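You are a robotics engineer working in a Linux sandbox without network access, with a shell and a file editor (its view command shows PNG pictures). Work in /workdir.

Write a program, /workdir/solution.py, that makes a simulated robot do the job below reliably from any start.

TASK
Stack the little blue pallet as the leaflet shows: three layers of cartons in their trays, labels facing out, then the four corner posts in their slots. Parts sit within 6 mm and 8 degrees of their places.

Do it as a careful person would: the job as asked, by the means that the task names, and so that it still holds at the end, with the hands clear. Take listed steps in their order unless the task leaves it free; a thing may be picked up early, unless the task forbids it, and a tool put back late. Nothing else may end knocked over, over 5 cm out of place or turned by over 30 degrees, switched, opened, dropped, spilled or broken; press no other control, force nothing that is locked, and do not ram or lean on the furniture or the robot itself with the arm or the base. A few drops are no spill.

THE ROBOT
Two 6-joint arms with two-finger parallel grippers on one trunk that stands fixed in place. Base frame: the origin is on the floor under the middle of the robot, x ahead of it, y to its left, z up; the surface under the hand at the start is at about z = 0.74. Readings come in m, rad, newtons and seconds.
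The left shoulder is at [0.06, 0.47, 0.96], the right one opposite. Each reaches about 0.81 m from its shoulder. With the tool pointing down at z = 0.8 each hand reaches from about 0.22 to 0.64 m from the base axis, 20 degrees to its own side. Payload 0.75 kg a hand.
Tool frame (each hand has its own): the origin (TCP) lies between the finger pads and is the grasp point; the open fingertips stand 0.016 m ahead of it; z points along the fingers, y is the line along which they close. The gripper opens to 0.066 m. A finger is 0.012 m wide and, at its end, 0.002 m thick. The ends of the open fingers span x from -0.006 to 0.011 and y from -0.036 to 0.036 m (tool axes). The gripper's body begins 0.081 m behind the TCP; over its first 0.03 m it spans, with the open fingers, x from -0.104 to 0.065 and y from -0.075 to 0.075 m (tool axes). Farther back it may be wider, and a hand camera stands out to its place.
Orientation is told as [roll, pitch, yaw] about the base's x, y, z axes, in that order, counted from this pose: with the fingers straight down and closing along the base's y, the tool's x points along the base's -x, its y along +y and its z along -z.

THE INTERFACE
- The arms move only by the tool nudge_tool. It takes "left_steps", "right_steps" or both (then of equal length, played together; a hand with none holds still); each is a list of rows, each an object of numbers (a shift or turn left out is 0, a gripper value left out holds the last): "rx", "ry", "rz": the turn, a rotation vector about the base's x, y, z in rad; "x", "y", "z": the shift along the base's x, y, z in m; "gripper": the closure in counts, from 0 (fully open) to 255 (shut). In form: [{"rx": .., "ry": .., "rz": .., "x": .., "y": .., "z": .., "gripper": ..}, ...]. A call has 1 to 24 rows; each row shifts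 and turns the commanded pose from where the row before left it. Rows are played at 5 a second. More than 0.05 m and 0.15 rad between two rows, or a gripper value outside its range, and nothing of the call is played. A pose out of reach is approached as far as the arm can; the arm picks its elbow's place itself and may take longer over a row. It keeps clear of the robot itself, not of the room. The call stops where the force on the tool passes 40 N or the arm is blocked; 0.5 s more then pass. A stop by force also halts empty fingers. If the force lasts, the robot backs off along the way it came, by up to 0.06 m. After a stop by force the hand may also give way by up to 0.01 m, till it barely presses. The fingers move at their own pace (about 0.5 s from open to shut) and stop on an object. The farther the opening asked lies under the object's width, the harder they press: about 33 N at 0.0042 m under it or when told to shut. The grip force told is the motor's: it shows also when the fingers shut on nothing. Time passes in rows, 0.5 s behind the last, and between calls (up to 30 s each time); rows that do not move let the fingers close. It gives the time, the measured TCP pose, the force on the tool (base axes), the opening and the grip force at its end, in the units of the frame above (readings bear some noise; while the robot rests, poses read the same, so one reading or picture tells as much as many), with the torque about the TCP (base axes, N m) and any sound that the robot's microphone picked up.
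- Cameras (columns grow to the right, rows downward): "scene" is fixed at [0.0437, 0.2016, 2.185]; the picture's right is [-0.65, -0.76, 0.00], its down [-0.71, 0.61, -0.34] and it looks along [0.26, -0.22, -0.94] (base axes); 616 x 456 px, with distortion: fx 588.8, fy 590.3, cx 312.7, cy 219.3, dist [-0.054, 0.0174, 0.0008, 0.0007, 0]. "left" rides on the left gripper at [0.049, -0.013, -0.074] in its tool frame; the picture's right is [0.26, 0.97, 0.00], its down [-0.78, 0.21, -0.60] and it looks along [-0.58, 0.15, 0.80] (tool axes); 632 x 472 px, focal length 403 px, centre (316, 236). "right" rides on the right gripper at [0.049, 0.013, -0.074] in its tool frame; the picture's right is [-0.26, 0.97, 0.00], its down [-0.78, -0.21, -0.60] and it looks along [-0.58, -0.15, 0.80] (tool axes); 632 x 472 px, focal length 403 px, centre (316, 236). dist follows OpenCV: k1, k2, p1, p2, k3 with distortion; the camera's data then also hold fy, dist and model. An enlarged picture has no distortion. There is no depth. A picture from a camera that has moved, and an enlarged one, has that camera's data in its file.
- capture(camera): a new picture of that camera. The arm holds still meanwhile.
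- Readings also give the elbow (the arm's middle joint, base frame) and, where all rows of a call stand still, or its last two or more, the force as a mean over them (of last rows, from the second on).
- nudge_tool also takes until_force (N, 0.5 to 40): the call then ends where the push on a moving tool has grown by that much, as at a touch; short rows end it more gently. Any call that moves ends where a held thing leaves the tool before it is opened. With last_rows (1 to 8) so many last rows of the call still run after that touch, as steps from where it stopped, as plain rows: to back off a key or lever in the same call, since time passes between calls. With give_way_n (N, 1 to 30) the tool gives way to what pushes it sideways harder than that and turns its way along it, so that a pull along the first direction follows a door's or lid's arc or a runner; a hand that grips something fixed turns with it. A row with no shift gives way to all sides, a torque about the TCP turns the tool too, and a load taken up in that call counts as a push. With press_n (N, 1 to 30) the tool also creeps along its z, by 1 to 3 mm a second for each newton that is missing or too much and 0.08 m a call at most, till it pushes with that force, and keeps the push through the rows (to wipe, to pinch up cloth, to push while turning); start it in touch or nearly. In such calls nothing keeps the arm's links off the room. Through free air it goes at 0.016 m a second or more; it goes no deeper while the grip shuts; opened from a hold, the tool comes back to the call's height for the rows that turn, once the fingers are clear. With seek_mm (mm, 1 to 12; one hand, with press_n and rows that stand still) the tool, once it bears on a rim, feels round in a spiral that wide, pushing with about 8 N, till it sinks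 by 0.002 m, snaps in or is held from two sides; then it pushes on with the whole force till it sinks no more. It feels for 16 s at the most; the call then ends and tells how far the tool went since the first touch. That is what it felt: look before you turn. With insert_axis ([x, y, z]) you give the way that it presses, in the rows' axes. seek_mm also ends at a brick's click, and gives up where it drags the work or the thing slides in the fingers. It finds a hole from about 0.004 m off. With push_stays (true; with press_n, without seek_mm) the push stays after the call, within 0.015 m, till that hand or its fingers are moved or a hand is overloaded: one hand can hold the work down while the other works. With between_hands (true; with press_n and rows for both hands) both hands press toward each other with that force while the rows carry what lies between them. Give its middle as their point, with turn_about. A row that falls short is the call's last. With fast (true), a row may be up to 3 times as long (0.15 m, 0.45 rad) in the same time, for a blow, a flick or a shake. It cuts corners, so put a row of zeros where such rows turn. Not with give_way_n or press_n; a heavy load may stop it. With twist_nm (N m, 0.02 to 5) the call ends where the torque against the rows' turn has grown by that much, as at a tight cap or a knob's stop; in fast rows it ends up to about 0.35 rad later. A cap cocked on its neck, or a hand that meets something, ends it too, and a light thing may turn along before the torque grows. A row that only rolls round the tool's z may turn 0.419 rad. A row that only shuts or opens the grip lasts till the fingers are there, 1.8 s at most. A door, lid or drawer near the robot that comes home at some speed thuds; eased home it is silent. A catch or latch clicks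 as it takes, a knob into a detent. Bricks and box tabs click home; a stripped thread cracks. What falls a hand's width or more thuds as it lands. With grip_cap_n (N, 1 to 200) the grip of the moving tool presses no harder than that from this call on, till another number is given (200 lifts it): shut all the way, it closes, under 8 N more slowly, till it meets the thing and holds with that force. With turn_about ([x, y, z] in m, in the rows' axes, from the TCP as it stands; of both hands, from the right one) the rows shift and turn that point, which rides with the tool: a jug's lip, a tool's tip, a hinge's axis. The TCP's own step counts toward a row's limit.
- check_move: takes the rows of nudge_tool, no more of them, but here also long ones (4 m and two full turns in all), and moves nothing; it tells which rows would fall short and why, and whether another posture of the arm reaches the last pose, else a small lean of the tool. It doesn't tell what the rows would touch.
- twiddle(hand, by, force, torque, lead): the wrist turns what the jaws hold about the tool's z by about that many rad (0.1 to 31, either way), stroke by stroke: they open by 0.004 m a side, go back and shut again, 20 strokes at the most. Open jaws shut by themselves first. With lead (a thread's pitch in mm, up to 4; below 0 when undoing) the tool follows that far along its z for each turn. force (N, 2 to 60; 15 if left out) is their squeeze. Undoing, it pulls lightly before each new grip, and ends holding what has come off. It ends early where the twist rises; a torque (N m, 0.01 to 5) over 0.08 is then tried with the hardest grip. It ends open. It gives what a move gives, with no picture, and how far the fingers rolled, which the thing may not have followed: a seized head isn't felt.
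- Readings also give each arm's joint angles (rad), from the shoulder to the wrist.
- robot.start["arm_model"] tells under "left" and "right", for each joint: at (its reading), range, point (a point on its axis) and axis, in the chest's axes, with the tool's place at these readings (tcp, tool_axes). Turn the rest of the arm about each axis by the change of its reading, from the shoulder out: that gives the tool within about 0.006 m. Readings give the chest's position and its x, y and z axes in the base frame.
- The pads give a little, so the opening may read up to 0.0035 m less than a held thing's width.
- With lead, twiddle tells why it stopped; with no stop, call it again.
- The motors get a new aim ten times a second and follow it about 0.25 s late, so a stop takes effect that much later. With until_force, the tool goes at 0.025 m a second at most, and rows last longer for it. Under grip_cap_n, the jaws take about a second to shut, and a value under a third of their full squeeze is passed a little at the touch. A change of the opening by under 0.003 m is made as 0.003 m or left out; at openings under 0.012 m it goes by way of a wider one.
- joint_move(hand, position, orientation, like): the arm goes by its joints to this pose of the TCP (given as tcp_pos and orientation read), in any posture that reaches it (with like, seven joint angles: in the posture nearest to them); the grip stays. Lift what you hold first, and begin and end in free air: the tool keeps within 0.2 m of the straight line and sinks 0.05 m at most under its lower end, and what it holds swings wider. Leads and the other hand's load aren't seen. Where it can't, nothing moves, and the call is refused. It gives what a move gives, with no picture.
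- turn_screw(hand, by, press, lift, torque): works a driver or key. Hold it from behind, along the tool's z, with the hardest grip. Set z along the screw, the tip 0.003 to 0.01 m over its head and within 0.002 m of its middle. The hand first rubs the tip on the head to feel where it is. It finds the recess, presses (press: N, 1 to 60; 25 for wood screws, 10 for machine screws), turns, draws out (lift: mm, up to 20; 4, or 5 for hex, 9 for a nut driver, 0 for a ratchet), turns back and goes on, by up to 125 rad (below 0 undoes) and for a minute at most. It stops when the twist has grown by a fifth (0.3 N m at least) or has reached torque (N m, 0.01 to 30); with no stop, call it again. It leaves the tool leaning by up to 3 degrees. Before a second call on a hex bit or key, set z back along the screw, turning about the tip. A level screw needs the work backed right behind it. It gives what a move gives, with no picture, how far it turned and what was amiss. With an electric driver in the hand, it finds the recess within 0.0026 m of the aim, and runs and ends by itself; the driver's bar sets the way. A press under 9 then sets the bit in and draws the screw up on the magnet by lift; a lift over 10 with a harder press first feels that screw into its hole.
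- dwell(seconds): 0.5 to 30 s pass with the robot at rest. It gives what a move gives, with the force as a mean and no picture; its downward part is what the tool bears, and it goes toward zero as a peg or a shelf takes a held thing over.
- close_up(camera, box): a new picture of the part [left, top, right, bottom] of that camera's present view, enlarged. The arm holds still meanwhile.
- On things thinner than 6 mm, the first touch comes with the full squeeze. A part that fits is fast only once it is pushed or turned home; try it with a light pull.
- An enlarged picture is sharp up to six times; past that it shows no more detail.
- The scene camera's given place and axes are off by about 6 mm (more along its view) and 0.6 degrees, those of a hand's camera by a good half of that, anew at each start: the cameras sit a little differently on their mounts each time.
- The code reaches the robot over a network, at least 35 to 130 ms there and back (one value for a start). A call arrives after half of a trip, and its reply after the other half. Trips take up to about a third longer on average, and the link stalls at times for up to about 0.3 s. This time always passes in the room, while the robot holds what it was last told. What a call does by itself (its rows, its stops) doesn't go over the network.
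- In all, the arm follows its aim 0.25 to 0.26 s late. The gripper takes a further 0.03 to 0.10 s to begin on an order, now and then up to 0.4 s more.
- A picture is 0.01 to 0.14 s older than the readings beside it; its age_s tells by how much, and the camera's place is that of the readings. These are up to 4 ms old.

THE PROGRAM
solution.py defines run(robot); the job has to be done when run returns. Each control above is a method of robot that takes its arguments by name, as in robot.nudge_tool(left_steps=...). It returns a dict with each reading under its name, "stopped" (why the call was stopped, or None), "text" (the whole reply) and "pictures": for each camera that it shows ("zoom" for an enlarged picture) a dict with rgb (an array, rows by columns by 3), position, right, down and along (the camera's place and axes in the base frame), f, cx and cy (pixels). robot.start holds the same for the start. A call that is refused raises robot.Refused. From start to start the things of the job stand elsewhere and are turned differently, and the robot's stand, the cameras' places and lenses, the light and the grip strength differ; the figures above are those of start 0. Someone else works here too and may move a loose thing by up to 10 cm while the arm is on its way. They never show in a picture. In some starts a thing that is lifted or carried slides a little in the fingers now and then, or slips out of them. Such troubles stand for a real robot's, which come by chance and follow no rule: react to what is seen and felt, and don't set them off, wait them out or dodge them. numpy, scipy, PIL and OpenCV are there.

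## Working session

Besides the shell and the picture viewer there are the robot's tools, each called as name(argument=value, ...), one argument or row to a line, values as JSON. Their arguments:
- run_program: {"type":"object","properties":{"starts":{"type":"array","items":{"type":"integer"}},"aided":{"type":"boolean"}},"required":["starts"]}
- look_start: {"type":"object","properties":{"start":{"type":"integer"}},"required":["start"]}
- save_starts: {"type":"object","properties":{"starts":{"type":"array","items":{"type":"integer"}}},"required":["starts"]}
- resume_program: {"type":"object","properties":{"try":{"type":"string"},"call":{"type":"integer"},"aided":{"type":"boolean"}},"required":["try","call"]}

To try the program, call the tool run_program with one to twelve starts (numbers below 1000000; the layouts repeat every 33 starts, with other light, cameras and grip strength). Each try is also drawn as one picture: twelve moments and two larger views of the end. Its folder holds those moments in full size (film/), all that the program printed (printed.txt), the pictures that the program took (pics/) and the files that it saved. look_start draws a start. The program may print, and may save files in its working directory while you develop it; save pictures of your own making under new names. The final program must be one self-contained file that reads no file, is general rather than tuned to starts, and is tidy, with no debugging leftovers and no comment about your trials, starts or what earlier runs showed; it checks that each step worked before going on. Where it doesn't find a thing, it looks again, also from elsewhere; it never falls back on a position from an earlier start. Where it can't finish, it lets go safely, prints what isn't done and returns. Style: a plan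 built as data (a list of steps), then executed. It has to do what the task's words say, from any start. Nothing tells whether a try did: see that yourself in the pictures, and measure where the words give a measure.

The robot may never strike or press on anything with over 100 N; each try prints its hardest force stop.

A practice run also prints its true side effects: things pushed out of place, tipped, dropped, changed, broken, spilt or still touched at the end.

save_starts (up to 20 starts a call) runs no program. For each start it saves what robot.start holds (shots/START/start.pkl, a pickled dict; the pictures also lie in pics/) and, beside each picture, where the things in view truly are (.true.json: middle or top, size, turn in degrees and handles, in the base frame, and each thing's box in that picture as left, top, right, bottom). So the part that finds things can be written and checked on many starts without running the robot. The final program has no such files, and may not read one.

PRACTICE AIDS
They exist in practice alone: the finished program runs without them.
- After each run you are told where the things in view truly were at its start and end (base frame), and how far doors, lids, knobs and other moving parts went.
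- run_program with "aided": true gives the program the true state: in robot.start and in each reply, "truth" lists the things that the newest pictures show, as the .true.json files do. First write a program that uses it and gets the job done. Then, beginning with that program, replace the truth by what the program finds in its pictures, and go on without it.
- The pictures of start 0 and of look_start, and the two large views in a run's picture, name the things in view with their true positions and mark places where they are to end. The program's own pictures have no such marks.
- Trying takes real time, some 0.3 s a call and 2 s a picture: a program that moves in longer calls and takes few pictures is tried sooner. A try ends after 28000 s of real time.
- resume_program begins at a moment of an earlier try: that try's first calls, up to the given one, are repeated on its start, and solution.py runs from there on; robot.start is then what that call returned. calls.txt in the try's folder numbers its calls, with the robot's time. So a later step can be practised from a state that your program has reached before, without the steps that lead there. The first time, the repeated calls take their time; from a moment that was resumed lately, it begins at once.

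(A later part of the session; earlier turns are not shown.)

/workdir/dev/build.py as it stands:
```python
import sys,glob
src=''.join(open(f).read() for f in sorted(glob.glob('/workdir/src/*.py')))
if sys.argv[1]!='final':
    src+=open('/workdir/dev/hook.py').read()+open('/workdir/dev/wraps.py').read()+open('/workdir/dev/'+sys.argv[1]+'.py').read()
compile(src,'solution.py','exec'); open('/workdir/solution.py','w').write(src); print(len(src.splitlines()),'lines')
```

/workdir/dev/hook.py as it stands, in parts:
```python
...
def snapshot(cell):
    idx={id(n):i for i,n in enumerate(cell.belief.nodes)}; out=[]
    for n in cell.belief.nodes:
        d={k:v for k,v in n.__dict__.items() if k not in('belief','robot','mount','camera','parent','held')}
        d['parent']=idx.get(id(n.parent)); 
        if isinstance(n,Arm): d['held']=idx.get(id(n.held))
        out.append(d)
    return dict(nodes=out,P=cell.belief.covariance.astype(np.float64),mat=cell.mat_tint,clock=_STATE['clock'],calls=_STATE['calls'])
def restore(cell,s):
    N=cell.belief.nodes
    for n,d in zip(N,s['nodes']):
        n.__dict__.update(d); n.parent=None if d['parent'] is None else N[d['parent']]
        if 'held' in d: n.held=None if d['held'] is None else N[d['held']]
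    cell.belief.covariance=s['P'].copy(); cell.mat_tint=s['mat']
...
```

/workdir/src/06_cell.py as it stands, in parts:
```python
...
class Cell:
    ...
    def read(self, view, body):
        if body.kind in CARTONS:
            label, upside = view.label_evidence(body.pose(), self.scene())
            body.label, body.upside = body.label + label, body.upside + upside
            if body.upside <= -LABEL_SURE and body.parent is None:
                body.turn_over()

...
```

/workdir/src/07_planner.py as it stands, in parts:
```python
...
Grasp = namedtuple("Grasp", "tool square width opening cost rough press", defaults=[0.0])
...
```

```bash
cd /workdir && cat src/07_planner.py
```

```text
# ---------------------------------------------------------------- choosing hand, grasp and place

Grasp = namedtuple("Grasp", "tool square width opening cost rough press", defaults=[0.0])
Handling = namedtuple("Handling", "grasps hover")
Move = namedtuple("Move", "cost arm body grasp target")
Stroke = namedtuple("Stroke", "cost arm body tools opening")
STAND_OFF = shift(z=-0.055)
DRAG_PRESS, TIPPING_LEVER = 12 * MM, 28 * MM


def finger_room(kind, tool, opening):
    """How far each open finger stays from a part while the hand comes in to a pose in the part's frame."""
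    fingers = finger_points(opening, np.arange(15.5, -60, -2.5), 4)
    way = carry((tool @ shift(z=-np.linspace(0, 0.03, 4)))[:, None], fingers)
    return Obstacles([(SHAPES[kind], shift())], furniture=False).clearance(way).min(0)


def carton_grasps():
    """Across the width. Rough ones only serve to fetch a far carton or to right a fallen one."""
    grasps = []
    for yaw, along, tilt in grid((0, 180), (0, -8, 8, -16, 16, -25, 25), (0, -12, 12, -24, 24, -36, 36, -50, 50)):
        point, cost = np.array([along, 0, 19 + abs(tilt) / 25]) * MM, abs(along) / 25 + (tilt / 24) ** 2
        square = fingers_at(point, yaw * DEG, tilt * DEG)
        grasps.append(Grasp(square, square, 44 * MM, 57 * MM, cost, False))
        if tilt in (0, 24, 36, 50) and abs(along) in (0, 25):
            for twist, skew in grid((0, -14, 14, -26, 26), (0, -12, 12, -22, 22))[1:]:
                tool = fingers_at(point, (yaw + twist) * DEG, tilt * DEG, skew * DEG)
                tool = tool @ shift(y=-np.subtract(*finger_room("brown", tool, WIDE_OPEN)) / 2)
                room = finger_room("brown", tool, WIDE_OPEN).min()
                awkward = 4 + (twist / 14) ** 2 + (skew / 10) ** 2 + 15 * MM / max(room, MM)
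                grasps += [Grasp(tool, square, 44 * MM, WIDE_OPEN, cost + awkward, True)] * int(room > 2.5 * MM)
    for quarters, yaw, along, tilt in grid((1, 2, 3), (0, 180), (0, -25, 25), (0, -24, 24, -45, 45)):
        rolled = shift(z=CARTON_HEIGHT / 2 * MM) @ turn(X, quarters * QUARTER)
        tool, width = rolled @ fingers_at((along * MM, 0, 0), yaw * DEG, tilt * DEG), 40 if quarters % 2 else 44
        grasps.append(Grasp(tool, tool, width * MM, 57 * MM, abs(along) / 25 + (tilt / 24) ** 2, True))
    return grasps


def tray_grasps():
    grasps = []
    for side, yaw, along, tilt in grid(range(4), (0, 180), (0, -25, 25, -48, 48), (0, -12, 12, -24, 24, -36, 36, -48, 48)):
        point = np.array([along, 69.25, 6.5 + 5 * np.sin(abs(tilt) * DEG)]) * MM
        tool = turn(Z, side * QUARTER) @ fingers_at(point, yaw * DEG, tilt * DEG)
        grasps.append(Grasp(tool, tool, 2.5 * MM, 20 * MM, abs(along) / 30 + (tilt / 24) ** 2, False))
    return [grasp for grasp in grasps if finger_room("tray", grasp.tool, grasp.opening).min() > 1 * MM]


def post_grasps():
    """By the top of either leg or, for a post that lies on its edges, across both. Rough ones do not insert it."""
    grasps, other_leg, other_finger = [], np.eye(4)[[1, 0, 2, 3]], np.diag([1, -1, 1, 1])

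    def leaning(point, tilt, blind):
        return fingers_at(point * MM, 0, tilt * DEG) if blind else fingers_at(point * MM, np.pi, -tilt * DEG)

    for blind, tilt in grid((0, 1), (-44, -34, -24, -12, 0, 6, 12, 18, 24, 32, 40, 48, 60, 75, 90)):
        backward, depth = max(-tilt, 0), -11.5 if tilt > 45 else -13.5 - 2.5 * blind
        first = leaning(np.array([depth - backward / 4.5, -1.5, POST_LENGTH - 12 + backward / 15]), tilt, blind)
        for tool in (first, other_leg @ first @ other_finger):
            grasps.append(Grasp(tool, tool, 3 * MM, 15 * MM, min(((tilt - 11) / 10) ** 2, 3 + abs(tilt) / 8),
                                bool(blind or not 0 <= tilt <= 24)))
    for blind, tilt in grid((0, 1), (50, 62, 76, 90)):
        tool = turn(Z, 225 * DEG) @ leaning(np.array([14.7 - 5 * np.cos(tilt * DEG), 0, POST_LENGTH - 16]), tilt, blind)
        grasps.append(Grasp(tool, tool, 31 * MM, 46 * MM, 10 + tilt / 8, True, 6 * MM))
    return [grasp for grasp in grasps if finger_room("post", grasp.tool, grasp.opening).min() > 0]


HANDLING = {"tray": Handling(tray_grasps(), 40 * MM), "post": Handling(post_grasps(), 33 * MM),
            **dict.fromkeys(CARTONS, Handling(carton_grasps(), 52 * MM))}


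def present_grasp(body):
    tool = inverse(body.local)
    return body.parent.grasp._replace(tool=tool, square=tool)


def suits(grasp, stance):
    """Whether the hand is steep enough, or high enough above the table, to set a part down in a stance."""
    tool = stance @ grasp.square
    return lean(tool @ DOWN) < (100 if tool[Z, 3] > 0.12 else 60) * DEG


class Planner:
    """Finds moves: a hand and a grasp that suit both where a part is and where it is to go."""

    def __init__(self, cell):
        self.cell, self.builder = cell, cell.arms["right"]
        self.way, self.failures = [], []

    def costs(self, arm, body, pose, grasps, extra=(), slack=0.0):
        """How awkward each grasp is with the body at a pose: infinite if out of reach or obstructed."""
        tools = pose @ np.array([grasp.tool for grasp in grasps])
        lifted = shift(z=HANDLING[body.kind].hover * np.array([[0], [0.3], [1]])) @ tools
        joints, reached = arm.solve(np.concatenate([lifted, [tools @ STAND_OFF]]), REACH + slack)
        costs = np.full(len(grasps), np.inf)
        obstacles = self.cell.obstacles([body], extra)
        for opening in {grasp.opening for grasp in grasps}:
            chosen = np.nonzero(reached.all(0) & [grasp.opening == opening for grasp in grasps])[0]
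            if len(chosen):
                centres, radii = arm.balls(joints[:, chosen], opening)
                room = obstacles.clearance(centres, radii + 0.006 * (radii > 0), 0.02).min(0)
                stretch = np.clip(1 - joints[:, chosen, 2].min(0) / 0.8, 0, 1)
                awkward = 2 * np.exp(-np.maximum(room, 0) / 0.004) + 2 * stretch
                costs[chosen] = np.where(room > 1.5 * MM - slack / 2, awkward, np.inf)
        for failure in self.failures:
            costs += 1.5 * (norm((tools - failure)[:, :3] * [0.05, 0.05, 0.05, 1], axis=(1, 2)) < 0.014)
        return costs

    @contextlib.contextmanager
    def trying(self, move):
        """If a move meets a setback, others are preferred to it from then on."""
        tools = [move.body.pose() @ move.grasp.tool, move.target @ move.grasp.square]
        try:
            yield
        except Setback:
            self.failures += tools
            raise

    def allows(self, arm, body, pose, grasp, slack=0.005):
        """Whether a grasp that was chosen before is still just about possible."""
        return np.isfinite(self.costs(arm, body, pose, [grasp], slack=slack)[0])

    def pick_ups(self, arm, body, rough):
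        """The grasps by which an arm can take a body where it is, with their costs, best first."""
        grasps = [grasp for grasp in HANDLING[body.kind].grasps if rough or not grasp.rough]
        costs = self.costs(arm, body, body.pose(), grasps) + [grasp.cost for grasp in grasps]
        return [(costs[k], grasps[k]) for k in np.argsort(costs) if np.isfinite(costs[k])]

    def direct(self, body, targets):
        """The building arm's best move straight to one of some equivalent poses, or None."""
        pick_ups, moves = self.pick_ups(self.builder, body, False), []
        for target in targets if pick_ups and not body.stance() else []:
            costs = self.costs(self.builder, body, target, [grasp for _, grasp in pick_ups])
            costs += [cost for cost, _ in pick_ups]
            moves.append(Move(costs.min(), self.builder, body, pick_ups[costs.argmin()][1], target))
        return cheapest(moves)

    def reserved(self):
        """What the pallet will sweep on its way to the working place, and the stack that will stand there."""
        return [(SHAPES["pallet"], pose) for pose in self.way] + [(TOWER, (self.way or [self.cell.pallet.pose()])[-1])]

    def free_spots(self, body, stance, keep_clear):
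        """Poses on the table with room round them, and their costs: low where the building arm reaches well."""
        yaws = np.arange(0, 360, 30) * DEG
        spots = upright(*grid(np.arange(0.305, 0.68, 0.025), np.arange(-0.58, 0.56, 0.025), yaws).T)
        outline = carry(stance, OUTLINES[body.kind])
        points = carry(spots, outline[outline[:, Z] < MM] + [0, 0, 0.01])
        taken = Obstacles(self.cell.scene([body]) + self.reserved() + list(keep_clear), furniture=False)
        wanted = 0.1 if body.kind == "post" else 0.04
        room = taken.clearance(points, limit=wanted)
        beyond = np.abs(apart(spots, SHOULDERS[self.builder.hand]) - 0.43) - 0.12
        cost = 25 * np.maximum(beyond, 0) + 2 * apart(spots, body.pose()) + 40 * (wanted - room)
        usable = (room > 0.018) & (points[..., X].min(1) > MAT[X][0] + 0.008) & (apart(spots, body.pose()) > 0.02)
        return spots[usable] @ stance, cost[usable]

    def stop_over(self, body, targets=(), keep_clear=()):
        """The best move to a free spot, in the best stance that can be had, or None. With targets, the spot must
        be a better start for them."""
        if body.in_hand():
            options, ranks = {body.parent: [(0, present_grasp(body))]}, STANCES[body.kind]
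        else:
            options = {arm: self.pick_ups(arm, body, True) for arm in self.cell.arms.values()}
            ranks = STANCES[body.kind][:body.stance() + 1]
        return first(cheapest(move for stance in rank for arm, pick_ups in options.items()
                              for move in self.moves_to(arm, body, pick_ups, stance, targets, keep_clear))
                     for rank in ranks)

    def moves_to(self, arm, body, pick_ups, stance, targets, keep_clear):
        """Some good moves of one arm that leave a body on the table in a stance."""
        pick_ups = [(cost, grasp) for cost, grasp in pick_ups if suits(grasp, stance)][:6]
        if not pick_ups:
            return
        squares = [grasp._replace(tool=grasp.square) for _, grasp in pick_ups]
        spots, costs = self.free_spots(body, stance, keep_clear)
        tools = raised(spots[:, None] @ np.array([square.tool for square in squares]), HANDLING[body.kind].hover)
        reached = arm.solve(tools, REACH - 0.004)[1].any(1)
        outlook, found = self.outlook(body, targets), 0
        limit = max(10, outlook(body.pose()) - 0.5) if targets else np.inf
        for k in [k for k in np.argsort(costs) if reached[k]][:150]:
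            there = self.costs(arm, body, spots[k], squares) + [cost for cost, _ in pick_ups]
            onward = outlook(spots[k]) if np.isfinite(there.min()) else np.inf
            if onward < limit:
                yield Move(there.min() + costs[k] + onward, arm, body, pick_ups[there.argmin()][1], spots[k])
                found += 1 if onward < 10 else 0.15
            if found >= 6:
                break

    def righting(self, body):
        """The best move that brings a fallen body nearer to standing upright, or None. A post has two tops."""
        def progress():
            move = self.stop_over(body)
            return move if move and stance_of(body.kind, move.target)[0] < body.stance() else None

        move = progress()
        if body.kind == "post":
            body.turn_over()
            other = progress()
            if cheapest([move, other]) is not move:
                return other
            body.turn_over()
        return move

    def outlook(self, body, targets):
        """A function that tells how hard it is to take a body on from a spot: under 10 if the builder can do it.

        Without targets the body is wanted later, when the stack may have grown."""
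        grasps = [grasp for grasp in HANDLING[body.kind].grasps if not grasp.rough]
        own, tower = np.array([grasp.cost for grasp in grasps]), [] if targets else self.reserved()[-1:]
        arrival = own + np.min([self.costs(self.builder, body, target, grasps) for target in targets] or [0], 0)

        def onward(spot):
            alone = (self.costs(self.builder, body, spot, grasps, tower, -0.005) + arrival).min()
            if np.isfinite(alone):
                return min(alone, 9)
            return 10 + min((self.costs(self.cell.arms["left"], body, spot, grasps, tower, -0.005) + own).min(), 10)

        return onward

    def within_grasp(self, body):
        return any(self.pick_ups(arm, body, True) for arm in self.cell.arms.values())

    def meeting_place(self):
        """The place clear of the stack and the fixtures that both hands reach best."""
        spots = upright(*grid(np.arange(0.33, 0.6, 0.02), np.arange(-0.3, 0.3, 0.02), (0,)).T)
        fixtures = [(body.shape, body.pose()) for body in (self.cell.rack, self.cell.leaflet)]
        room = Obstacles(self.reserved() + fixtures, furniture=False).clearance(spots[:, None, :3, 3], limit=0.09)
        return spots[np.argmin(np.maximum(*(apart(spots, shoulder) for shoulder in SHOULDERS.values())) - 5 * room)]

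    def make_room(self, body):
        """The best move that clears the hand's way to a body or, if that is free, a place to hand it over; or None."""
        if self.within_grasp(body):
            lane = [self.meeting_place()]
        else:
            toward = (SHOULDERS[self.cell.nearer_arm(body).hand] - body.pose())[:2, 3]
            lane = [shift(*distance * toward / norm(toward)) @ flattened(body.pose()) for distance in (0.08, 0, 0.16)]
        stay = [other for other in self.cell.load() if not body.stance() or self.cell.bears(other) or self.cell.buried(other)]
        near = [other for other in self.cell.present([body, *stay])
                if other.kind in HANDLING and apart(other.pose(), lane[0]) < 0.17]
        near.sort(key=lambda other: apart(other.pose(), lane[0]) - 0.5 * other.centre()[Z])
        return first(self.stop_over(other, keep_clear=[(TOWER, pose) for pose in lane]) for other in near)

    def footprint_gaps(self, shape, way, bodies):
        """Seen from above, how near a shape comes to each of some bodies on a way."""
        swept = Obstacles([(shape, pose) for pose in way], furniture=False)
        outlines = (carry(body.pose(), OUTLINES[body.kind]) * [1, 1, 0] + [0, 0, TABLE + 0.01] for body in bodies)
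        return np.array([swept.clearance(points, limit=0.1) for points in outlines])

    def blockers(self, way):
        """The loose things that the pallet would come near on a way, or None if a fixture is among them."""
        bodies = [body for body in self.cell.present([self.cell.pallet]) if body.parent is None]
        passing, final = (self.footprint_gaps(SHAPES["pallet"], poses, bodies) for poses in (way, way[-1:]))
        fixed = np.array([body.kind in ("rack", "leaflet") for body in bodies])
        near = np.where(fixed, (passing < 0.012) | (final < 0.06), (passing < 0.008) | (final < 0.018))
        return None if (near & fixed).any() else list(itertools.compress(bodies, near))

    def choose_way(self):
        """Picks a working place well within the building arm's reach, and the way there."""
        start, shoulder, options = self.cell.pallet.pose(), SHOULDERS[self.builder.hand], []
        x0, y0, yaw = start[X, 3], start[Y, 3], heading(start)
        for x, y in grid(np.arange(0.355, 0.54, 0.015), np.arange(-0.3, 0, 0.015)):
            goal = upright(x, y, yaw)
            radius, front = apart(goal, shoulder), carry(goal, OUTLINES["pallet"])[:, X].min()
            if not 0.43 < radius < 0.54 or front < MAT[X][0] + 0.005:
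                continue
            cramped = max(0.0, 0.09 - self.footprint_gaps(SHAPES["pallet"], [goal], [self.cell.rack])[0])
            for via in (goal, upright(x, y0, yaw), upright(x0, y, yaw)):
                way = [*between(start, via, 4), *between(via, goal, 4)]
                near = self.blockers(way)
                if near is not None:
                    cost = len(near) + sum(body.kind == "tray" for body in near) + 0.5 * (via is not goal)
                    cost += 6 * (apart(start, via) + apart(via, goal)) + 150 * cramped
                    options.append((cost + 30 * max(0, radius - 0.475) + 150 * max(0, radius - 0.5), way))
        if not options:
            raise GiveUp("there is no room for the pallet within reach")
        self.way = min(options, key=lambda option: option[0])[1]

    def stroke(self, body, goal):
        """The best way to draw a body to a goal with the finger pads pressed on its top, or None."""
        start, obstacles = body.pose(), self.cell.obstacles([body])
        travel = (goal - start)[:3, 3]
        ahead = travel / norm(travel)
        if body is self.cell.pallet:
            spots, opening = np.outer((0.03, 0.01, 0.045, 0.06), ahead), 0.05
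        else:
            spots, way = grid((0, -15, 15, -28, 28), (0, -8, 8, -14, 14)) * MM, ahead @ start[:3, :2]
            steady = (body.shape.high[0, :2] - spots * np.sign(way) > TIPPING_LEVER * np.abs(way)).all(1)
            spots, opening = spots[steady] @ start[:3, :2].T, 0.0
        top = start[:3, 3] + [0, 0, body.shape.high[:, Z].max()]
        along = shift(*np.outer(travel + 0.008 * ahead, np.linspace(0, 1, 5)))
        angles = grid(np.arange(0, 36, 5), (0, -10, 10, -20, 20, -30, 30, -45, 45)) * DEG
        costs = (20 * norm(spots - spots[0], axis=1)[:, None] + np.abs(angles).sum(1)).ravel()
        strokes = []
        for arm in self.cell.arms.values():
            outward = top - SHOULDERS[arm.hand][:3, 3]
            hands = [fingers_at(top + [0, 0, 0.005 * np.sin(tilt)], np.arctan2(outward[Y], outward[X]) + turned, tilt)
                     for tilt, turned in angles]
            tools = along @ (shift(*spots.T)[:, None] @ np.array(hands)).reshape(-1, 1, 4, 4)
            joints, reached = arm.solve(np.concatenate([tools, raised(tools[:, :1], 0.04)], 1))
            usable = reached.all(1) & arm.solve(raised(tools, -DRAG_PRESS))[1].all(1)
            total = costs + 3 * np.clip(1 - joints[..., 2].min(1) / 0.8, 0, 1) + (arm is not self.builder)
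            for k in [k for k in np.argsort(total) if usable[k]][:120]:
                if obstacles.clearance(*arm.balls(joints[k], opening)).min() > 0.009:
                    strokes.append(Stroke(total[k], arm, body, tools[k], opening))
                    break
        return cheapest(strokes)

    def draw_in(self, carton):
        """The best stroke that brings a far carton to where it can be taken, or at least nearer, or None."""
        start, others = carton.pose(), [body for body in self.cell.present([carton]) if body.parent is None]
        room = np.minimum(0.006, 0.8 * self.footprint_gaps(carton.shape, [start], others))
        plain = [grasp for grasp in HANDLING[carton.kind].grasps if not grasp.rough]
        options = []
        for length, bearing in grid((0.04, 0.07, 0.1, 0.14), np.arange(0, 360, 20) * DEG):
            goal = shift(length * np.cos(bearing), length * np.sin(bearing)) @ start
            far, was = (min(apart(pose, shoulder) for shoulder in SHOULDERS.values()) for pose in (goal, start))
            if far < was + 0.01 and (self.footprint_gaps(carton.shape, between(start, goal, 5), others) > room).all():
                taking = min((self.costs(arm, carton, goal, plain, slack=-0.008) + [grasp.cost for grasp in plain]).min()
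                             for arm in self.cell.arms.values())
                if np.isfinite(taking) or far < was - 0.02:
                    options.append((min(taking, 15) + 40 * (far - was) + 20 * length, goal))
        return first(self.stroke(carton, goal) for _, goal in sorted(options, key=lambda option: option[0]))


def cheapest(moves):
    return min((move for move in moves if move is not None and np.isfinite(move.cost)),
               key=lambda move: move.cost, default=None)


def first(options):
    return next((option for option in options if option is not None), None)


def first_move(moves):
    move = first(moves)
    if move is None:
        raise Setback("no hand can take the part")
    return move
```

```bash
cd /workdir && cat src/08_skills.py
```

```text
# ---------------------------------------------------------------- handling the parts

IN_HAND = np.r_[np.array([0.8, 0.5, 0.8]) * MM, np.array([0.8, 1.2, 0.8]) * DEG]
SLIDE = np.r_[np.array([3, 0.5, 3]) * MM, np.array([1, 4, 1]) * DEG]
FLEX = np.r_[np.array([0.45, 0.08, 0.45]) * MM, np.array([0.45, 0.6, 0.15]) * DEG]
SPLAYS = [turn(Y, angle * DEG) @ turn(X, -angle * DEG) for angle in (1.2, 0.8, 0.4, 0)]
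STACKED = {"post": doubt(1.2, 1.5, 1.2, 2), **dict.fromkeys(("tray", *CARTONS), doubt(1.5, 0.3, 0.25, 1.5))}
EARLY_TOUCH = 8 * MM
POKES = np.array([(0, 0)] * 3 + [radius * np.array([np.cos(2.4 * k), np.sin(2.4 * k)])
                                 for k, radius in enumerate(np.linspace(0.7, 2, 13))]) * MM


def foot(body):
    """The lower corners of a body, in its own frame."""
    corners = body.shape.corners()
    return corners[corners[:, Z] == 0]


def pinch(body):
    """The frame of the fingertips, in that of the body between them."""
    return inverse(body.local) @ shift(*FINGERTIP)


def grips(arm):
    return arm.opening > max(arm.grasp.width - 5 * MM, 0.6 * MM)


class Handler:
    """Picks parts up and puts them down, looking before and after."""

    def __init__(self, cell, planner):
        self.cell, self.planner = cell, planner

    def pick(self, arm, body, grasp):
        cell, planned, arm.grasp = self.cell, body.pose(), grasp
        ready = arm.reach(planned @ grasp.tool @ STAND_OFF)
        cell.travel(arm, ready, grasp.opening)
        if not cell.look(arm, body):
            self.find(arm, body)
            cell.travel(arm, ready, grasp.opening)
        if apart(body.pose(), planned) > 0.02 or not self.planner.allows(arm, body, body.pose(), grasp):
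            raise Setback(f"the {body.kind} has to be taken in another way")
        tool = body.pose() @ grasp.tool
        arm.settle(tool @ STAND_OFF, 6 * MM, tries=2)
        arm.glide([tool @ shift(z=-0.03), tool])
        askew = grasp.square is not grasp.tool
        if arm.settle(tool, 1.5 * MM, tries=3) > (8 if askew else 4) * MM:
            raise Setback(f"the fingers do not get round the {body.kind}")
        if grasp.press:
            arm.glide(raised(tool, -grasp.press), GENTLE, free=False)
        arm.grip(0)
        if not grips(arm) or arm.opening > grasp.width + (18 if askew else 2) * MM:
            raise Setback(f"the fingers did not close on the {body.kind}")
        local = inverse(arm.pose()) @ body.pose()
        if not askew or arm.opening < grasp.width - 0.8 * MM:
            local = displace(twist_of(local @ grasp.tool) * [1, 0, 1, 0, 1, 0]) @ inverse(grasp.square)
        if body in cell.load() or body.stance() and apart(body.pose(), cell.pallet.pose()) < 0.2:
            self.jostle()
        body.attach(arm, local, np.zeros(6))
        body.loosen(IN_HAND * (4 if askew else 1), pinch(body))
        arm.held = body
        arm.glide(raised(arm.pose(), HANDLING[body.kind].hover))

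    def find(self, arm, body):
        """Looks from farther off, and from several sides, for a part that does not show under the hand."""
        base, before = body.column()[-1], body.pose()
        for side in slanted_sides(arm, before)[:3]:
            if self.cell.inspect(arm, body, sides=[side]):
                return
            if base.lost or apart(body.pose(), before) > 0.01:
                break
        else:
            self.cell.lose(body)
        raise Setback(f"the {body.kind} is not where it should be")

    def check_load(self, arm):
        """Measures how the load sits in the fingers, and what else shows. Returns the parts found."""
        cell, body, view = self.cell, arm.held, arm.photograph()
        if not grips(arm):
            raise Setback(f"the {body.kind} has slipped out of the fingers")
        found = []
        for slide in (FLEX, SLIDE, 2.5 * SLIDE)[:1 if body.kind == "tray" else 3]:
            if not found:
                body.loosen(slide, pinch(body))
                found += [body] * bool(cell.measure(view, body, max_reach=130))
        found += cell.review(view)
        cell.study(view, found)
        return found

    def holding(self, arm, target):
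        """The tool pose that puts the load at a target."""
        return target @ inverse(arm.held.local)

    def bring(self, arm, target, tolerance, tries=4):
        """Moves the load until its foot is within a tolerance of a pose."""
        arm.settle(self.holding(arm, target), tolerance, carry(arm.held.local, foot(arm.held)), tries)

    def offsets(self, arm, target):
        return carry(arm.held.pose(), foot(arm.held)) - carry(target, foot(arm.held))

    def sink(self, arm, target, press=0.0):
        """Moves the load gently down to a pose, or a little past it; tells how high above the pose it stays."""
        arm.glide(self.holding(arm, raised(target, -press)), GENTLE, free=False)
        return self.offsets(arm, target)[:, Z].mean()

    def lower(self, arm, target, tolerances=()):
        """Brings the load all but to rest, anew for each tolerance that it misses; tells how high it stays."""
        for tolerance in (*tolerances, np.inf):
            for press in (0,) if arm.held.kind == "post" else (0, 2 * MM, 4 * MM):
                height = self.sink(arm, target, press)
                if height < 1.5 * MM:
                    break
            if height > 1.5 * MM or norm(self.offsets(arm, target)[:, :2], axis=1).max() < tolerance:
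                return height
            arm.glide(raised(arm.pose(), 0.003), GENTLE)

    def land(self, arm, target, tolerances=()):
        """Lowers the load; if it touches down early, does so again to that height, so that the arm is not strained."""
        height = self.lower(arm, target, tolerances)
        if 1.5 * MM < height < EARLY_TOUCH:
            arm.glide(raised(arm.pose(), 0.004), GENTLE)
            self.lower(arm, raised(target, height), tolerances)
        if height > EARLY_TOUCH:
            raise Setback(f"something is under the {arm.held.kind}")

    def release(self, arm, support, target):
        """Opens the fingers, draws back and looks at the part."""
        body = arm.held
        resting = target if body.kind == "post" and support else levelled(body.pose(), target)
        if body.kind == "tray" and support:
            resting = support.nearest_twin(resting)
        arm.grip(arm.grasp.opening)
        arm.held = None
        if support is None:
            body.attach(None, resting, ON_TABLE)
        else:
            body.attach(support, inverse(support.pose()) @ resting, STACKED[body.kind])
        arm.glide(arm.pose() @ STAND_OFF)
        if not self.cell.look(arm, body):
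            self.find(arm, body)

    def set_down(self, arm, spot):
        self.cell.travel(arm, arm.reach(self.holding(arm, raised(spot, HANDLING[arm.held.kind].hover))))
        self.check_load(arm)
        self.bring(arm, raised(spot, 0.008), 3 * MM, 2)
        self.land(arm, spot)
        self.release(arm, None, spot)

    def let_go(self, arm):
        """The last resort: lowers the load until it meets something, and opens the fingers."""
        for _ in range(40):
            if self.sink(arm, raised(arm.held.pose(), -0.008)) > 0.005:
                break
        arm.grip(min(arm.opening + 0.014, WIDE_OPEN))
        self.cell.lose(arm.held)
        arm.held = None
        arm.glide(arm.pose() @ STAND_OFF)

    def jostle(self, force=1.0):
        """Allows for the pallet and its top layer having been nudged."""
        self.cell.pallet.loosen(force * doubt(0.3, 0, 0, 0.15))
        for body in self.cell.top_layer():
            body.loosen(force * doubt(0.5, 0.05, 0.05, 0.4))

    def approach(self, arm, target):
        """Carries the load to above the stack, so that the stack shows beside it, and checks both."""
        body, tool = arm.held, self.holding(arm, target)
        side = np.sign(0.01 * HANDS[arm.hand] - body.local[Y, 3])
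        across = (self.cell.pallet.pose() - tool @ shift(y=0.03 * side))[:2, 3]
        poses = np.array([shift(*share * across, height) @ tool for share, height in grid((1, 0.7, 0.3, 0), (0.1, 0.07))])
        joints, reached = arm.solve(poses)
        found = []
        for goal in joints[reached][::3]:
            self.cell.travel(arm, goal)
            found = self.check_load(arm)
            if any(part is not body for part in found):
                break
        else:
            if reached.any():
                raise Setback("the stack does not show where it should be")
        if not self.planner.allows(arm, body, target, present_grasp(body)):
            raise Setback(f"the {body.kind} has slid too far in the fingers")

    def stack_tray(self, arm, support, seat):
        def goal(height):
            return self.cell.pallet.pose() @ raised(seat, height)

        self.approach(arm, goal(0))
        self.cell.travel(arm, arm.reach(self.holding(arm, goal(0.04))))
        arm.glide(self.holding(arm, goal(0.008)))
        self.check_load(arm)
        try:
            self.land(arm, goal(0), np.array([0.7, 0.8, 0.9, 1.1, 1.4]) * MM)
        finally:
            self.jostle()
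        self.release(arm, support, goal(0))

    def stack_carton(self, arm, tray, seat):
        """Comes down outside the neighbours, moves in to pass the tray's rim, and sets the carton down."""
        carton, local = arm.held, raised(seat, -tray.seat()[Z, 3])

        def goal(height, outward=0.0):
            return tray.pose() @ shift(*outward * np.sign(seat[:2, 3]), height) @ local

        self.approach(arm, goal(0))
        self.cell.travel(arm, arm.reach(self.holding(arm, goal(0.052, 0.006))))
        arm.glide([self.holding(arm, goal(height, 0.006)) for height in (0.045, 0.021)])
        for inward in (1.2 * MM, 2.8 * MM, 4.5 * MM):
            if carton not in self.check_load(arm):
                raise Setback("the carton does not sit in the fingers as it should")
            self.bring(arm, goal(0.018, -inward), 1.5 * MM, 3)
            if self.sink(arm, goal(0.005, -inward)) < 3.5 * MM and self.lower(arm, goal(0), [2 * MM]) < 4 * MM:
                self.jostle()
                return self.release(arm, tray, goal(0))
            arm.glide(raised(arm.pose(), 0.012))
            self.jostle(4)
        raise Setback("the carton does not go down")

    def insert_post(self, arm, pallet, seat):
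        """Pokes in a widening ring until the foot goes into its slot. The top leans away from the trays meanwhile."""
        post = arm.held

        def goal(height, aside=(0.0, 0.0), splay=SPLAYS[-1]):
            return pallet.pose() @ seat @ shift(*aside, (DECK - SLOT_FLOOR) * MM + height) @ splay

        def widest_splay(slack):
            return first(splay for splay in SPLAYS
                         if self.planner.allows(arm, post, goal(-0.022, splay=splay), present_grasp(post), slack))

        for pokes in np.array_split(POKES, 3):
            ready = [goal(0.011, (out, out), splay) for out in (0.012, 0.008, 0.004, 0.002) for splay in SPLAYS[::3]]
            self.cell.travel(arm, arm.reach(*(self.holding(arm, pose) for pose in ready)))
            found = self.check_load(arm)
            splay = first(map(widest_splay, (0.002, 0.006)))
            if post not in found or len(found) < 2 or splay is None:
                raise Setback("the post cannot be lined up with its slot")
            if any(self.poke(arm, functools.partial(goal, aside=aside, splay=splay)) for aside in pokes):
                self.sink(arm, pallet.pose() @ seat, 0.002)
                self.jostle()
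                return self.release(arm, pallet, pallet.pose() @ seat)
        raise Setback("the post does not find its slot")

    def poke(self, arm, goal):
        """Lines a post's foot up by eye and tries whether it goes in; lifts it again if not."""
        for _ in range(3):
            self.bring(arm, goal(0.004), 0.6 * MM, 2)
            self.check_load(arm)
            if norm(self.offsets(arm, goal(0)).mean(0)[:2]) < 0.8 * MM:
                break
        if self.sink(arm, goal(0), 0.005) < -0.002 and self.sink(arm, goal(0), 0.013) < -0.008:
            return True
        arm.glide(raised(arm.pose(), 0.004 - min(self.offsets(arm, goal(0))[:, Z].mean(), 0)), GENTLE)
        self.jostle()
        self.check_load(arm)
        return False

    def drag(self, stroke):
        """Presses the fingertips lightly on top of a body and draws it along."""
        cell, (_, arm, body, tools, opening) = self.cell, stroke
        start = body.pose()
        cell.travel(arm, arm.reach(raised(tools[0], 0.04)), max(opening, 0.04))
        if not cell.look(arm, body):
            self.find(arm, body)
            cell.travel(arm, arm.reach(raised(tools[0], 0.04)), max(opening, 0.04))
        if apart(body.pose(), start) > 0.012:
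            raise Setback(f"the {body.kind} is not where it was")
        tools = shift(*(body.pose() - start)[:3, 3]) @ tools
        arm.glide(raised(tools[0], 0.012), opening=opening)
        arm.glide([raised(tools[0], 0.004), raised(tools[0], -DRAG_PRESS)], free=False)
        arm.glide(raised(tools, -DRAG_PRESS), 0.012, free=False)
        body.attach(None, flattened(shift(*(arm.pose() - tools[0])[:3, 3]) @ body.pose()), doubt(10, 0.3, 0.15, 12))
        arm.rise(0.04)
        if not cell.inspect(arm, body, 0.28):
            cell.lose(body)
            raise Setback(f"the {body.kind} did not follow the hand")
```

```bash
cd /workdir && cat src/09_job.py
```

```text
# ---------------------------------------------------------------- the job

Slot = namedtuple("Slot", "kind pose under")
Step = namedtuple("Step", "name action slot")
LAYERS = (("brown", 1), ("yellow", -1), ("brown", 1))
ATTEMPTS = 8


def poses_for(body, slot):
    """The ways in which a body may sit in a slot; a carton has its label on the slot's +y side."""
    quarters = range(4) if body.kind == "tray" else [2 * (body.kind in CARTONS and body.label < 0)]
    return [slot.pose @ turn(Z, k * QUARTER) for k in quarters]


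def misfit(body, slot):
    """How far a stacked body's middle is from its place, and by what angle it is turned."""
    middle = shift(*body.shape.corners().mean(0))
    twists = [twist_of(inverse(pose @ middle) @ body.seat() @ middle) for pose in poses_for(body, slot)]
    return min(((norm(twist[:3]), norm(twist[3:])) for twist in twists), key=lambda pair: pair[1])


def fits(body, slot, leeway):
    """Whether a body sits well: neatly with no leeway, just within the job's measure with a leeway of 1."""
    distance, angle = misfit(body, slot)
    overhang = np.abs(carry(body.seat(), foot(body))[:, :2]).max() - body.shape.high[:, X].max()
    return (distance < (3.6 + 2 * leeway) * MM and angle < (4 + 3.5 * leeway) * DEG
            and (body.kind != "tray" or overhang < (1.1 + 2.9 * leeway) * MM))


class Job:
    """The steps of the plan. Each one looks at the state of things first, so it can be begun again."""

    def __init__(self, robot, slots):
        self.cell, self.slots = Cell(robot), slots
        self.planner = Planner(self.cell)
        self.handler = Handler(self.cell, self.planner)
        self.calibrated, self.placings = [], {id(slot): 0 for slot in slots}

    def take_stock(self):
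        cell = self.cell
        cell.survey_from_above()
        for arm in 2 * list(cell.arms.values()):
            if arm not in self.calibrated:
                self.calibrated += [arm] * cell.calibrate(arm)
            if arm not in self.calibrated:
                cell.sweep()
        cell.sweep()
        if cell.pallet.lost or len(self.calibrated) < len(cell.arms):
            raise Setback("the pallet is not to be seen")

    def account_for_all(self):
        self.cell.glance()
        if any(not body.searched for body in self.cell.missing()):
            self.cell.search()
        if self.cell.pallet.lost:
            self.cell.pallet.searched = False
            raise Setback("the pallet is not to be seen")

    def set_aside(self, moves):
        move = first_move(moves)
        with self.planner.trying(move):
            self.handler.pick(move.arm, move.body, move.grasp)
            self.handler.set_down(move.arm, move.target)

    def fetch_pallet(self):
        cell, planner = self.cell, self.planner
        self.account_for_all()
        planner.choose_way()
        for _ in range(10):
            blockers = planner.blockers(planner.way)
            if not blockers:
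                break
            self.set_aside(planner.stop_over(body) for body in blockers)
            self.account_for_all()
        if planner.blockers(planner.way) != []:
            raise Setback("the pallet's way is not clear")
        for goal in (planner.way[len(planner.way) // 2 - 1], planner.way[-1]):
            for _ in range(4):
                if apart(cell.pallet.pose(), goal) > 0.014:
                    self.handler.drag(first_move([planner.stroke(cell.pallet, goal)]))
        if apart(cell.pallet.pose(), planner.way[-1]) > 0.025:
            raise Setback("the pallet does not come")
        planner.way = []

    def occupant(self, slot):
        near = [body for body in self.cell.load() if body.kind == slot.kind and misfit(body, slot)[0] < 0.025]
        return near[0] if near else None

    def holds(self, slot, leeway=1.0):
        return slot is None or self.occupant(slot) is not None and fits(self.occupant(slot), slot, leeway)

    def in_the_way(self, slot):
        """What has to come off the pallet before a slot can be worked on, in that order."""
        load, seated = self.cell.load(), [self.occupant(other) for other in self.slots]
        posts = [body for body in load if body.kind == "post"]
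        above = [body for body in load if "post" not in (body.kind, slot.kind) and body is not self.occupant(slot)
                 and body.seat()[Z, 3] > slot.pose[Z, 3] + 1.5 * MM]
        lifts_tray = "tray" in [slot.kind] + [body.kind for body in above]
        return posts * lifts_tray + [body for body in load if body in above or body not in seated]

    def fill(self, slot):
        """Gets a part of the right kind into a slot, by way of the table if no single move does it."""
        cell, planner = self.cell, self.planner
        for _ in range(20):
            if self.holds(slot, min(self.placings[id(slot)] / 8, 1)) or not self.holds(slot.under):
                return
            self.account_for_all()
            move = first(map(self.righting, cell.fallen()))
            if move or self.in_the_way(slot):
                self.set_aside([move or planner.stop_over(self.in_the_way(slot)[0])])
                continue
            loose = [body for body in cell.present(cell.load()) if body.kind == slot.kind]
            loose.sort(key=lambda body: apart(body.pose(), cell.pallet.pose()))
            choice = [self.occupant(slot)] if self.occupant(slot) else loose
            targets = {body: [cell.pallet.pose() @ pose for pose in poses_for(body, slot)] for body in choice}
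            moves = [planner.direct(body, targets[body]) for body in choice]
            move = cheapest([m._replace(cost=m.cost + 12 * apart(m.body.pose(), cell.pallet.pose())) for m in moves if m])
            if not choice:
                cell.search()
                raise Setback(f"no {slot.kind} is to be found")
            if move is None:
                self.bring_nearer(choice, targets)
            elif not move.body.is_read():
                if not cell.read_label(move.body) and not move.body.lost:
                    self.set_aside([planner.stop_over(move.body)])
            else:
                self.place(move, slot)
        raise Setback(f"no {slot.kind} stays in its place")

    def righting(self, body):
        self.cell.read_label(body)
        return None if body.lost else self.planner.righting(body)

    def bring_nearer(self, choice, targets):
        """Carries one of some parts to a better place, or else draws it nearer, or else clears the way to it."""
        planner = self.planner
        move = first(planner.stop_over(body, targets[body]) for body in choice)
        loose = [body for body in choice if move is None and body.kind in CARTONS and body.parent is None]
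        stroke = first(planner.draw_in(body) for body in loose if not body.stance() and not planner.within_grasp(body))
        if stroke is not None:
            self.handler.drag(stroke)
        else:
            self.set_aside(itertools.chain([move], map(planner.make_room, choice)))

    def place(self, move, slot):
        cell, handler = self.cell, self.handler
        seat = inverse(cell.pallet.pose()) @ move.target
        support = cell.pallet if slot.under is None else self.occupant(slot.under)
        put = {"tray": handler.stack_tray, "post": handler.insert_post}.get(slot.kind, handler.stack_carton)
        with self.planner.trying(move):
            handler.pick(move.arm, move.body, move.grasp)
            put(move.arm, support, seat)
        self.placings[id(slot)] += 1
        cell.survey_stack(move.arm)

    def recover(self):
        """Gets the hands empty and up after a setback, finds what has dropped, and sees whether the stack has suffered."""
        cell = self.cell
        for arm in cell.arms.values():
            dropped = arm.held if arm.held is not None and not grips(arm) else None
            if dropped:
                cell.lose(dropped)
                dropped.upside, arm.held = 0.0, None
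            if arm.held is None and arm.opening < 0.055:
                arm.grip(min(arm.opening + 0.014, WIDE_OPEN))
            cell.disengage(arm)
            if dropped:
                cell.track_down(dropped)
            elif arm.held is not None:
                self.handler.set_down(arm, first_move([self.planner.stop_over(arm.held)]).target)
        if cell.load():
            cell.survey_stack(self.planner.builder)

    def stand_clear(self):
        self.cell.park_both()

    def withdraw(self):
        """Ends safely when the job cannot be finished."""
        with contextlib.suppress(Setback, self.cell.robot.Refused):
            self.recover()
        for arm in self.cell.arms.values():
            if arm.held is not None:
                self.handler.let_go(arm)
        self.stand_clear()


def make_plan():
    plan = [Step("find the parts", Job.take_stock, None), Step("draw the pallet within reach", Job.fetch_pallet, None)]
    tray = None
    for layer, (colour, mirror) in enumerate(LAYERS):
        floor = (DECK + layer * (TRAY_FLOOR + CARTON_HEIGHT)) * MM
        tray = Slot("tray", shift(z=floor), tray)
        plan.append(Step(f"tray {layer + 1}", Job.fill, tray))
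        for k in range(4):
            pose = turn(Z, -mirror * k * QUARTER) @ shift(mirror * 23 * MM, 43 * MM, floor + TRAY_FLOOR * MM)
            plan.append(Step(f"carton {k + 1} of layer {layer + 1}", Job.fill, Slot(colour, pose, tray)))
    for corner in range(4):
        plan.append(Step(f"post {corner + 1}", Job.fill, Slot("post", post_seat(corner, 76, SLOT_FLOOR), None)))
    return plan + [Step("stand clear", Job.stand_clear, None)]


def carry_out(job, step):
    trouble = None
    for _ in range(ATTEMPTS):
        try:
            if trouble is not None:
                job.recover()
            return step.action(job, *[step.slot] * (step.slot is not None))
        except (Setback, job.cell.robot.Refused, np.linalg.LinAlgError) as setback:
            trouble = setback
    raise GiveUp(trouble)


def run(robot):
    plan = make_plan()
    job, done = Job(robot, [step.slot for step in plan if step.slot]), 0
    try:
        for _ in range(3 * len(plan)):
            carry_out(job, plan[done])
            done = next((k for k in range(done + 1) if not job.holds(plan[k].slot)), done + 1)
            if done == len(plan):
                print("The pallet is stacked.")
                return
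        raise GiveUp("the stack keeps shifting")
    except GiveUp as reason:
        print(f"Stopped because {reason}. Not done: {', '.join(step.name for step in plan[done:])}.")
    with contextlib.suppress(Setback, robot.Refused):
        job.withdraw()
```

```bash
cd /workdir && python - <<'E'
p='dev/hook.py'; s=open(p).read()
s=s.replace("if isinstance(n,Arm): d['held']=idx.get(id(n.held))","if isinstance(n,Arm): d['held']=idx.get(id(n.held)); d['grasp']=None if n.grasp is None else tuple(n.grasp)")
s=s.replace("        if 'held' in d: n.held=None if d['held'] is None else N[d['held']]","        if 'held' in d: n.held=None if d['held'] is None else N[d['held']]; n.grasp=Grasp(*d['grasp']) if d.get('grasp') else None")
open(p,'w').write(s)
E
python dev/build.py exp_drop
```

```text
2500 lines
```

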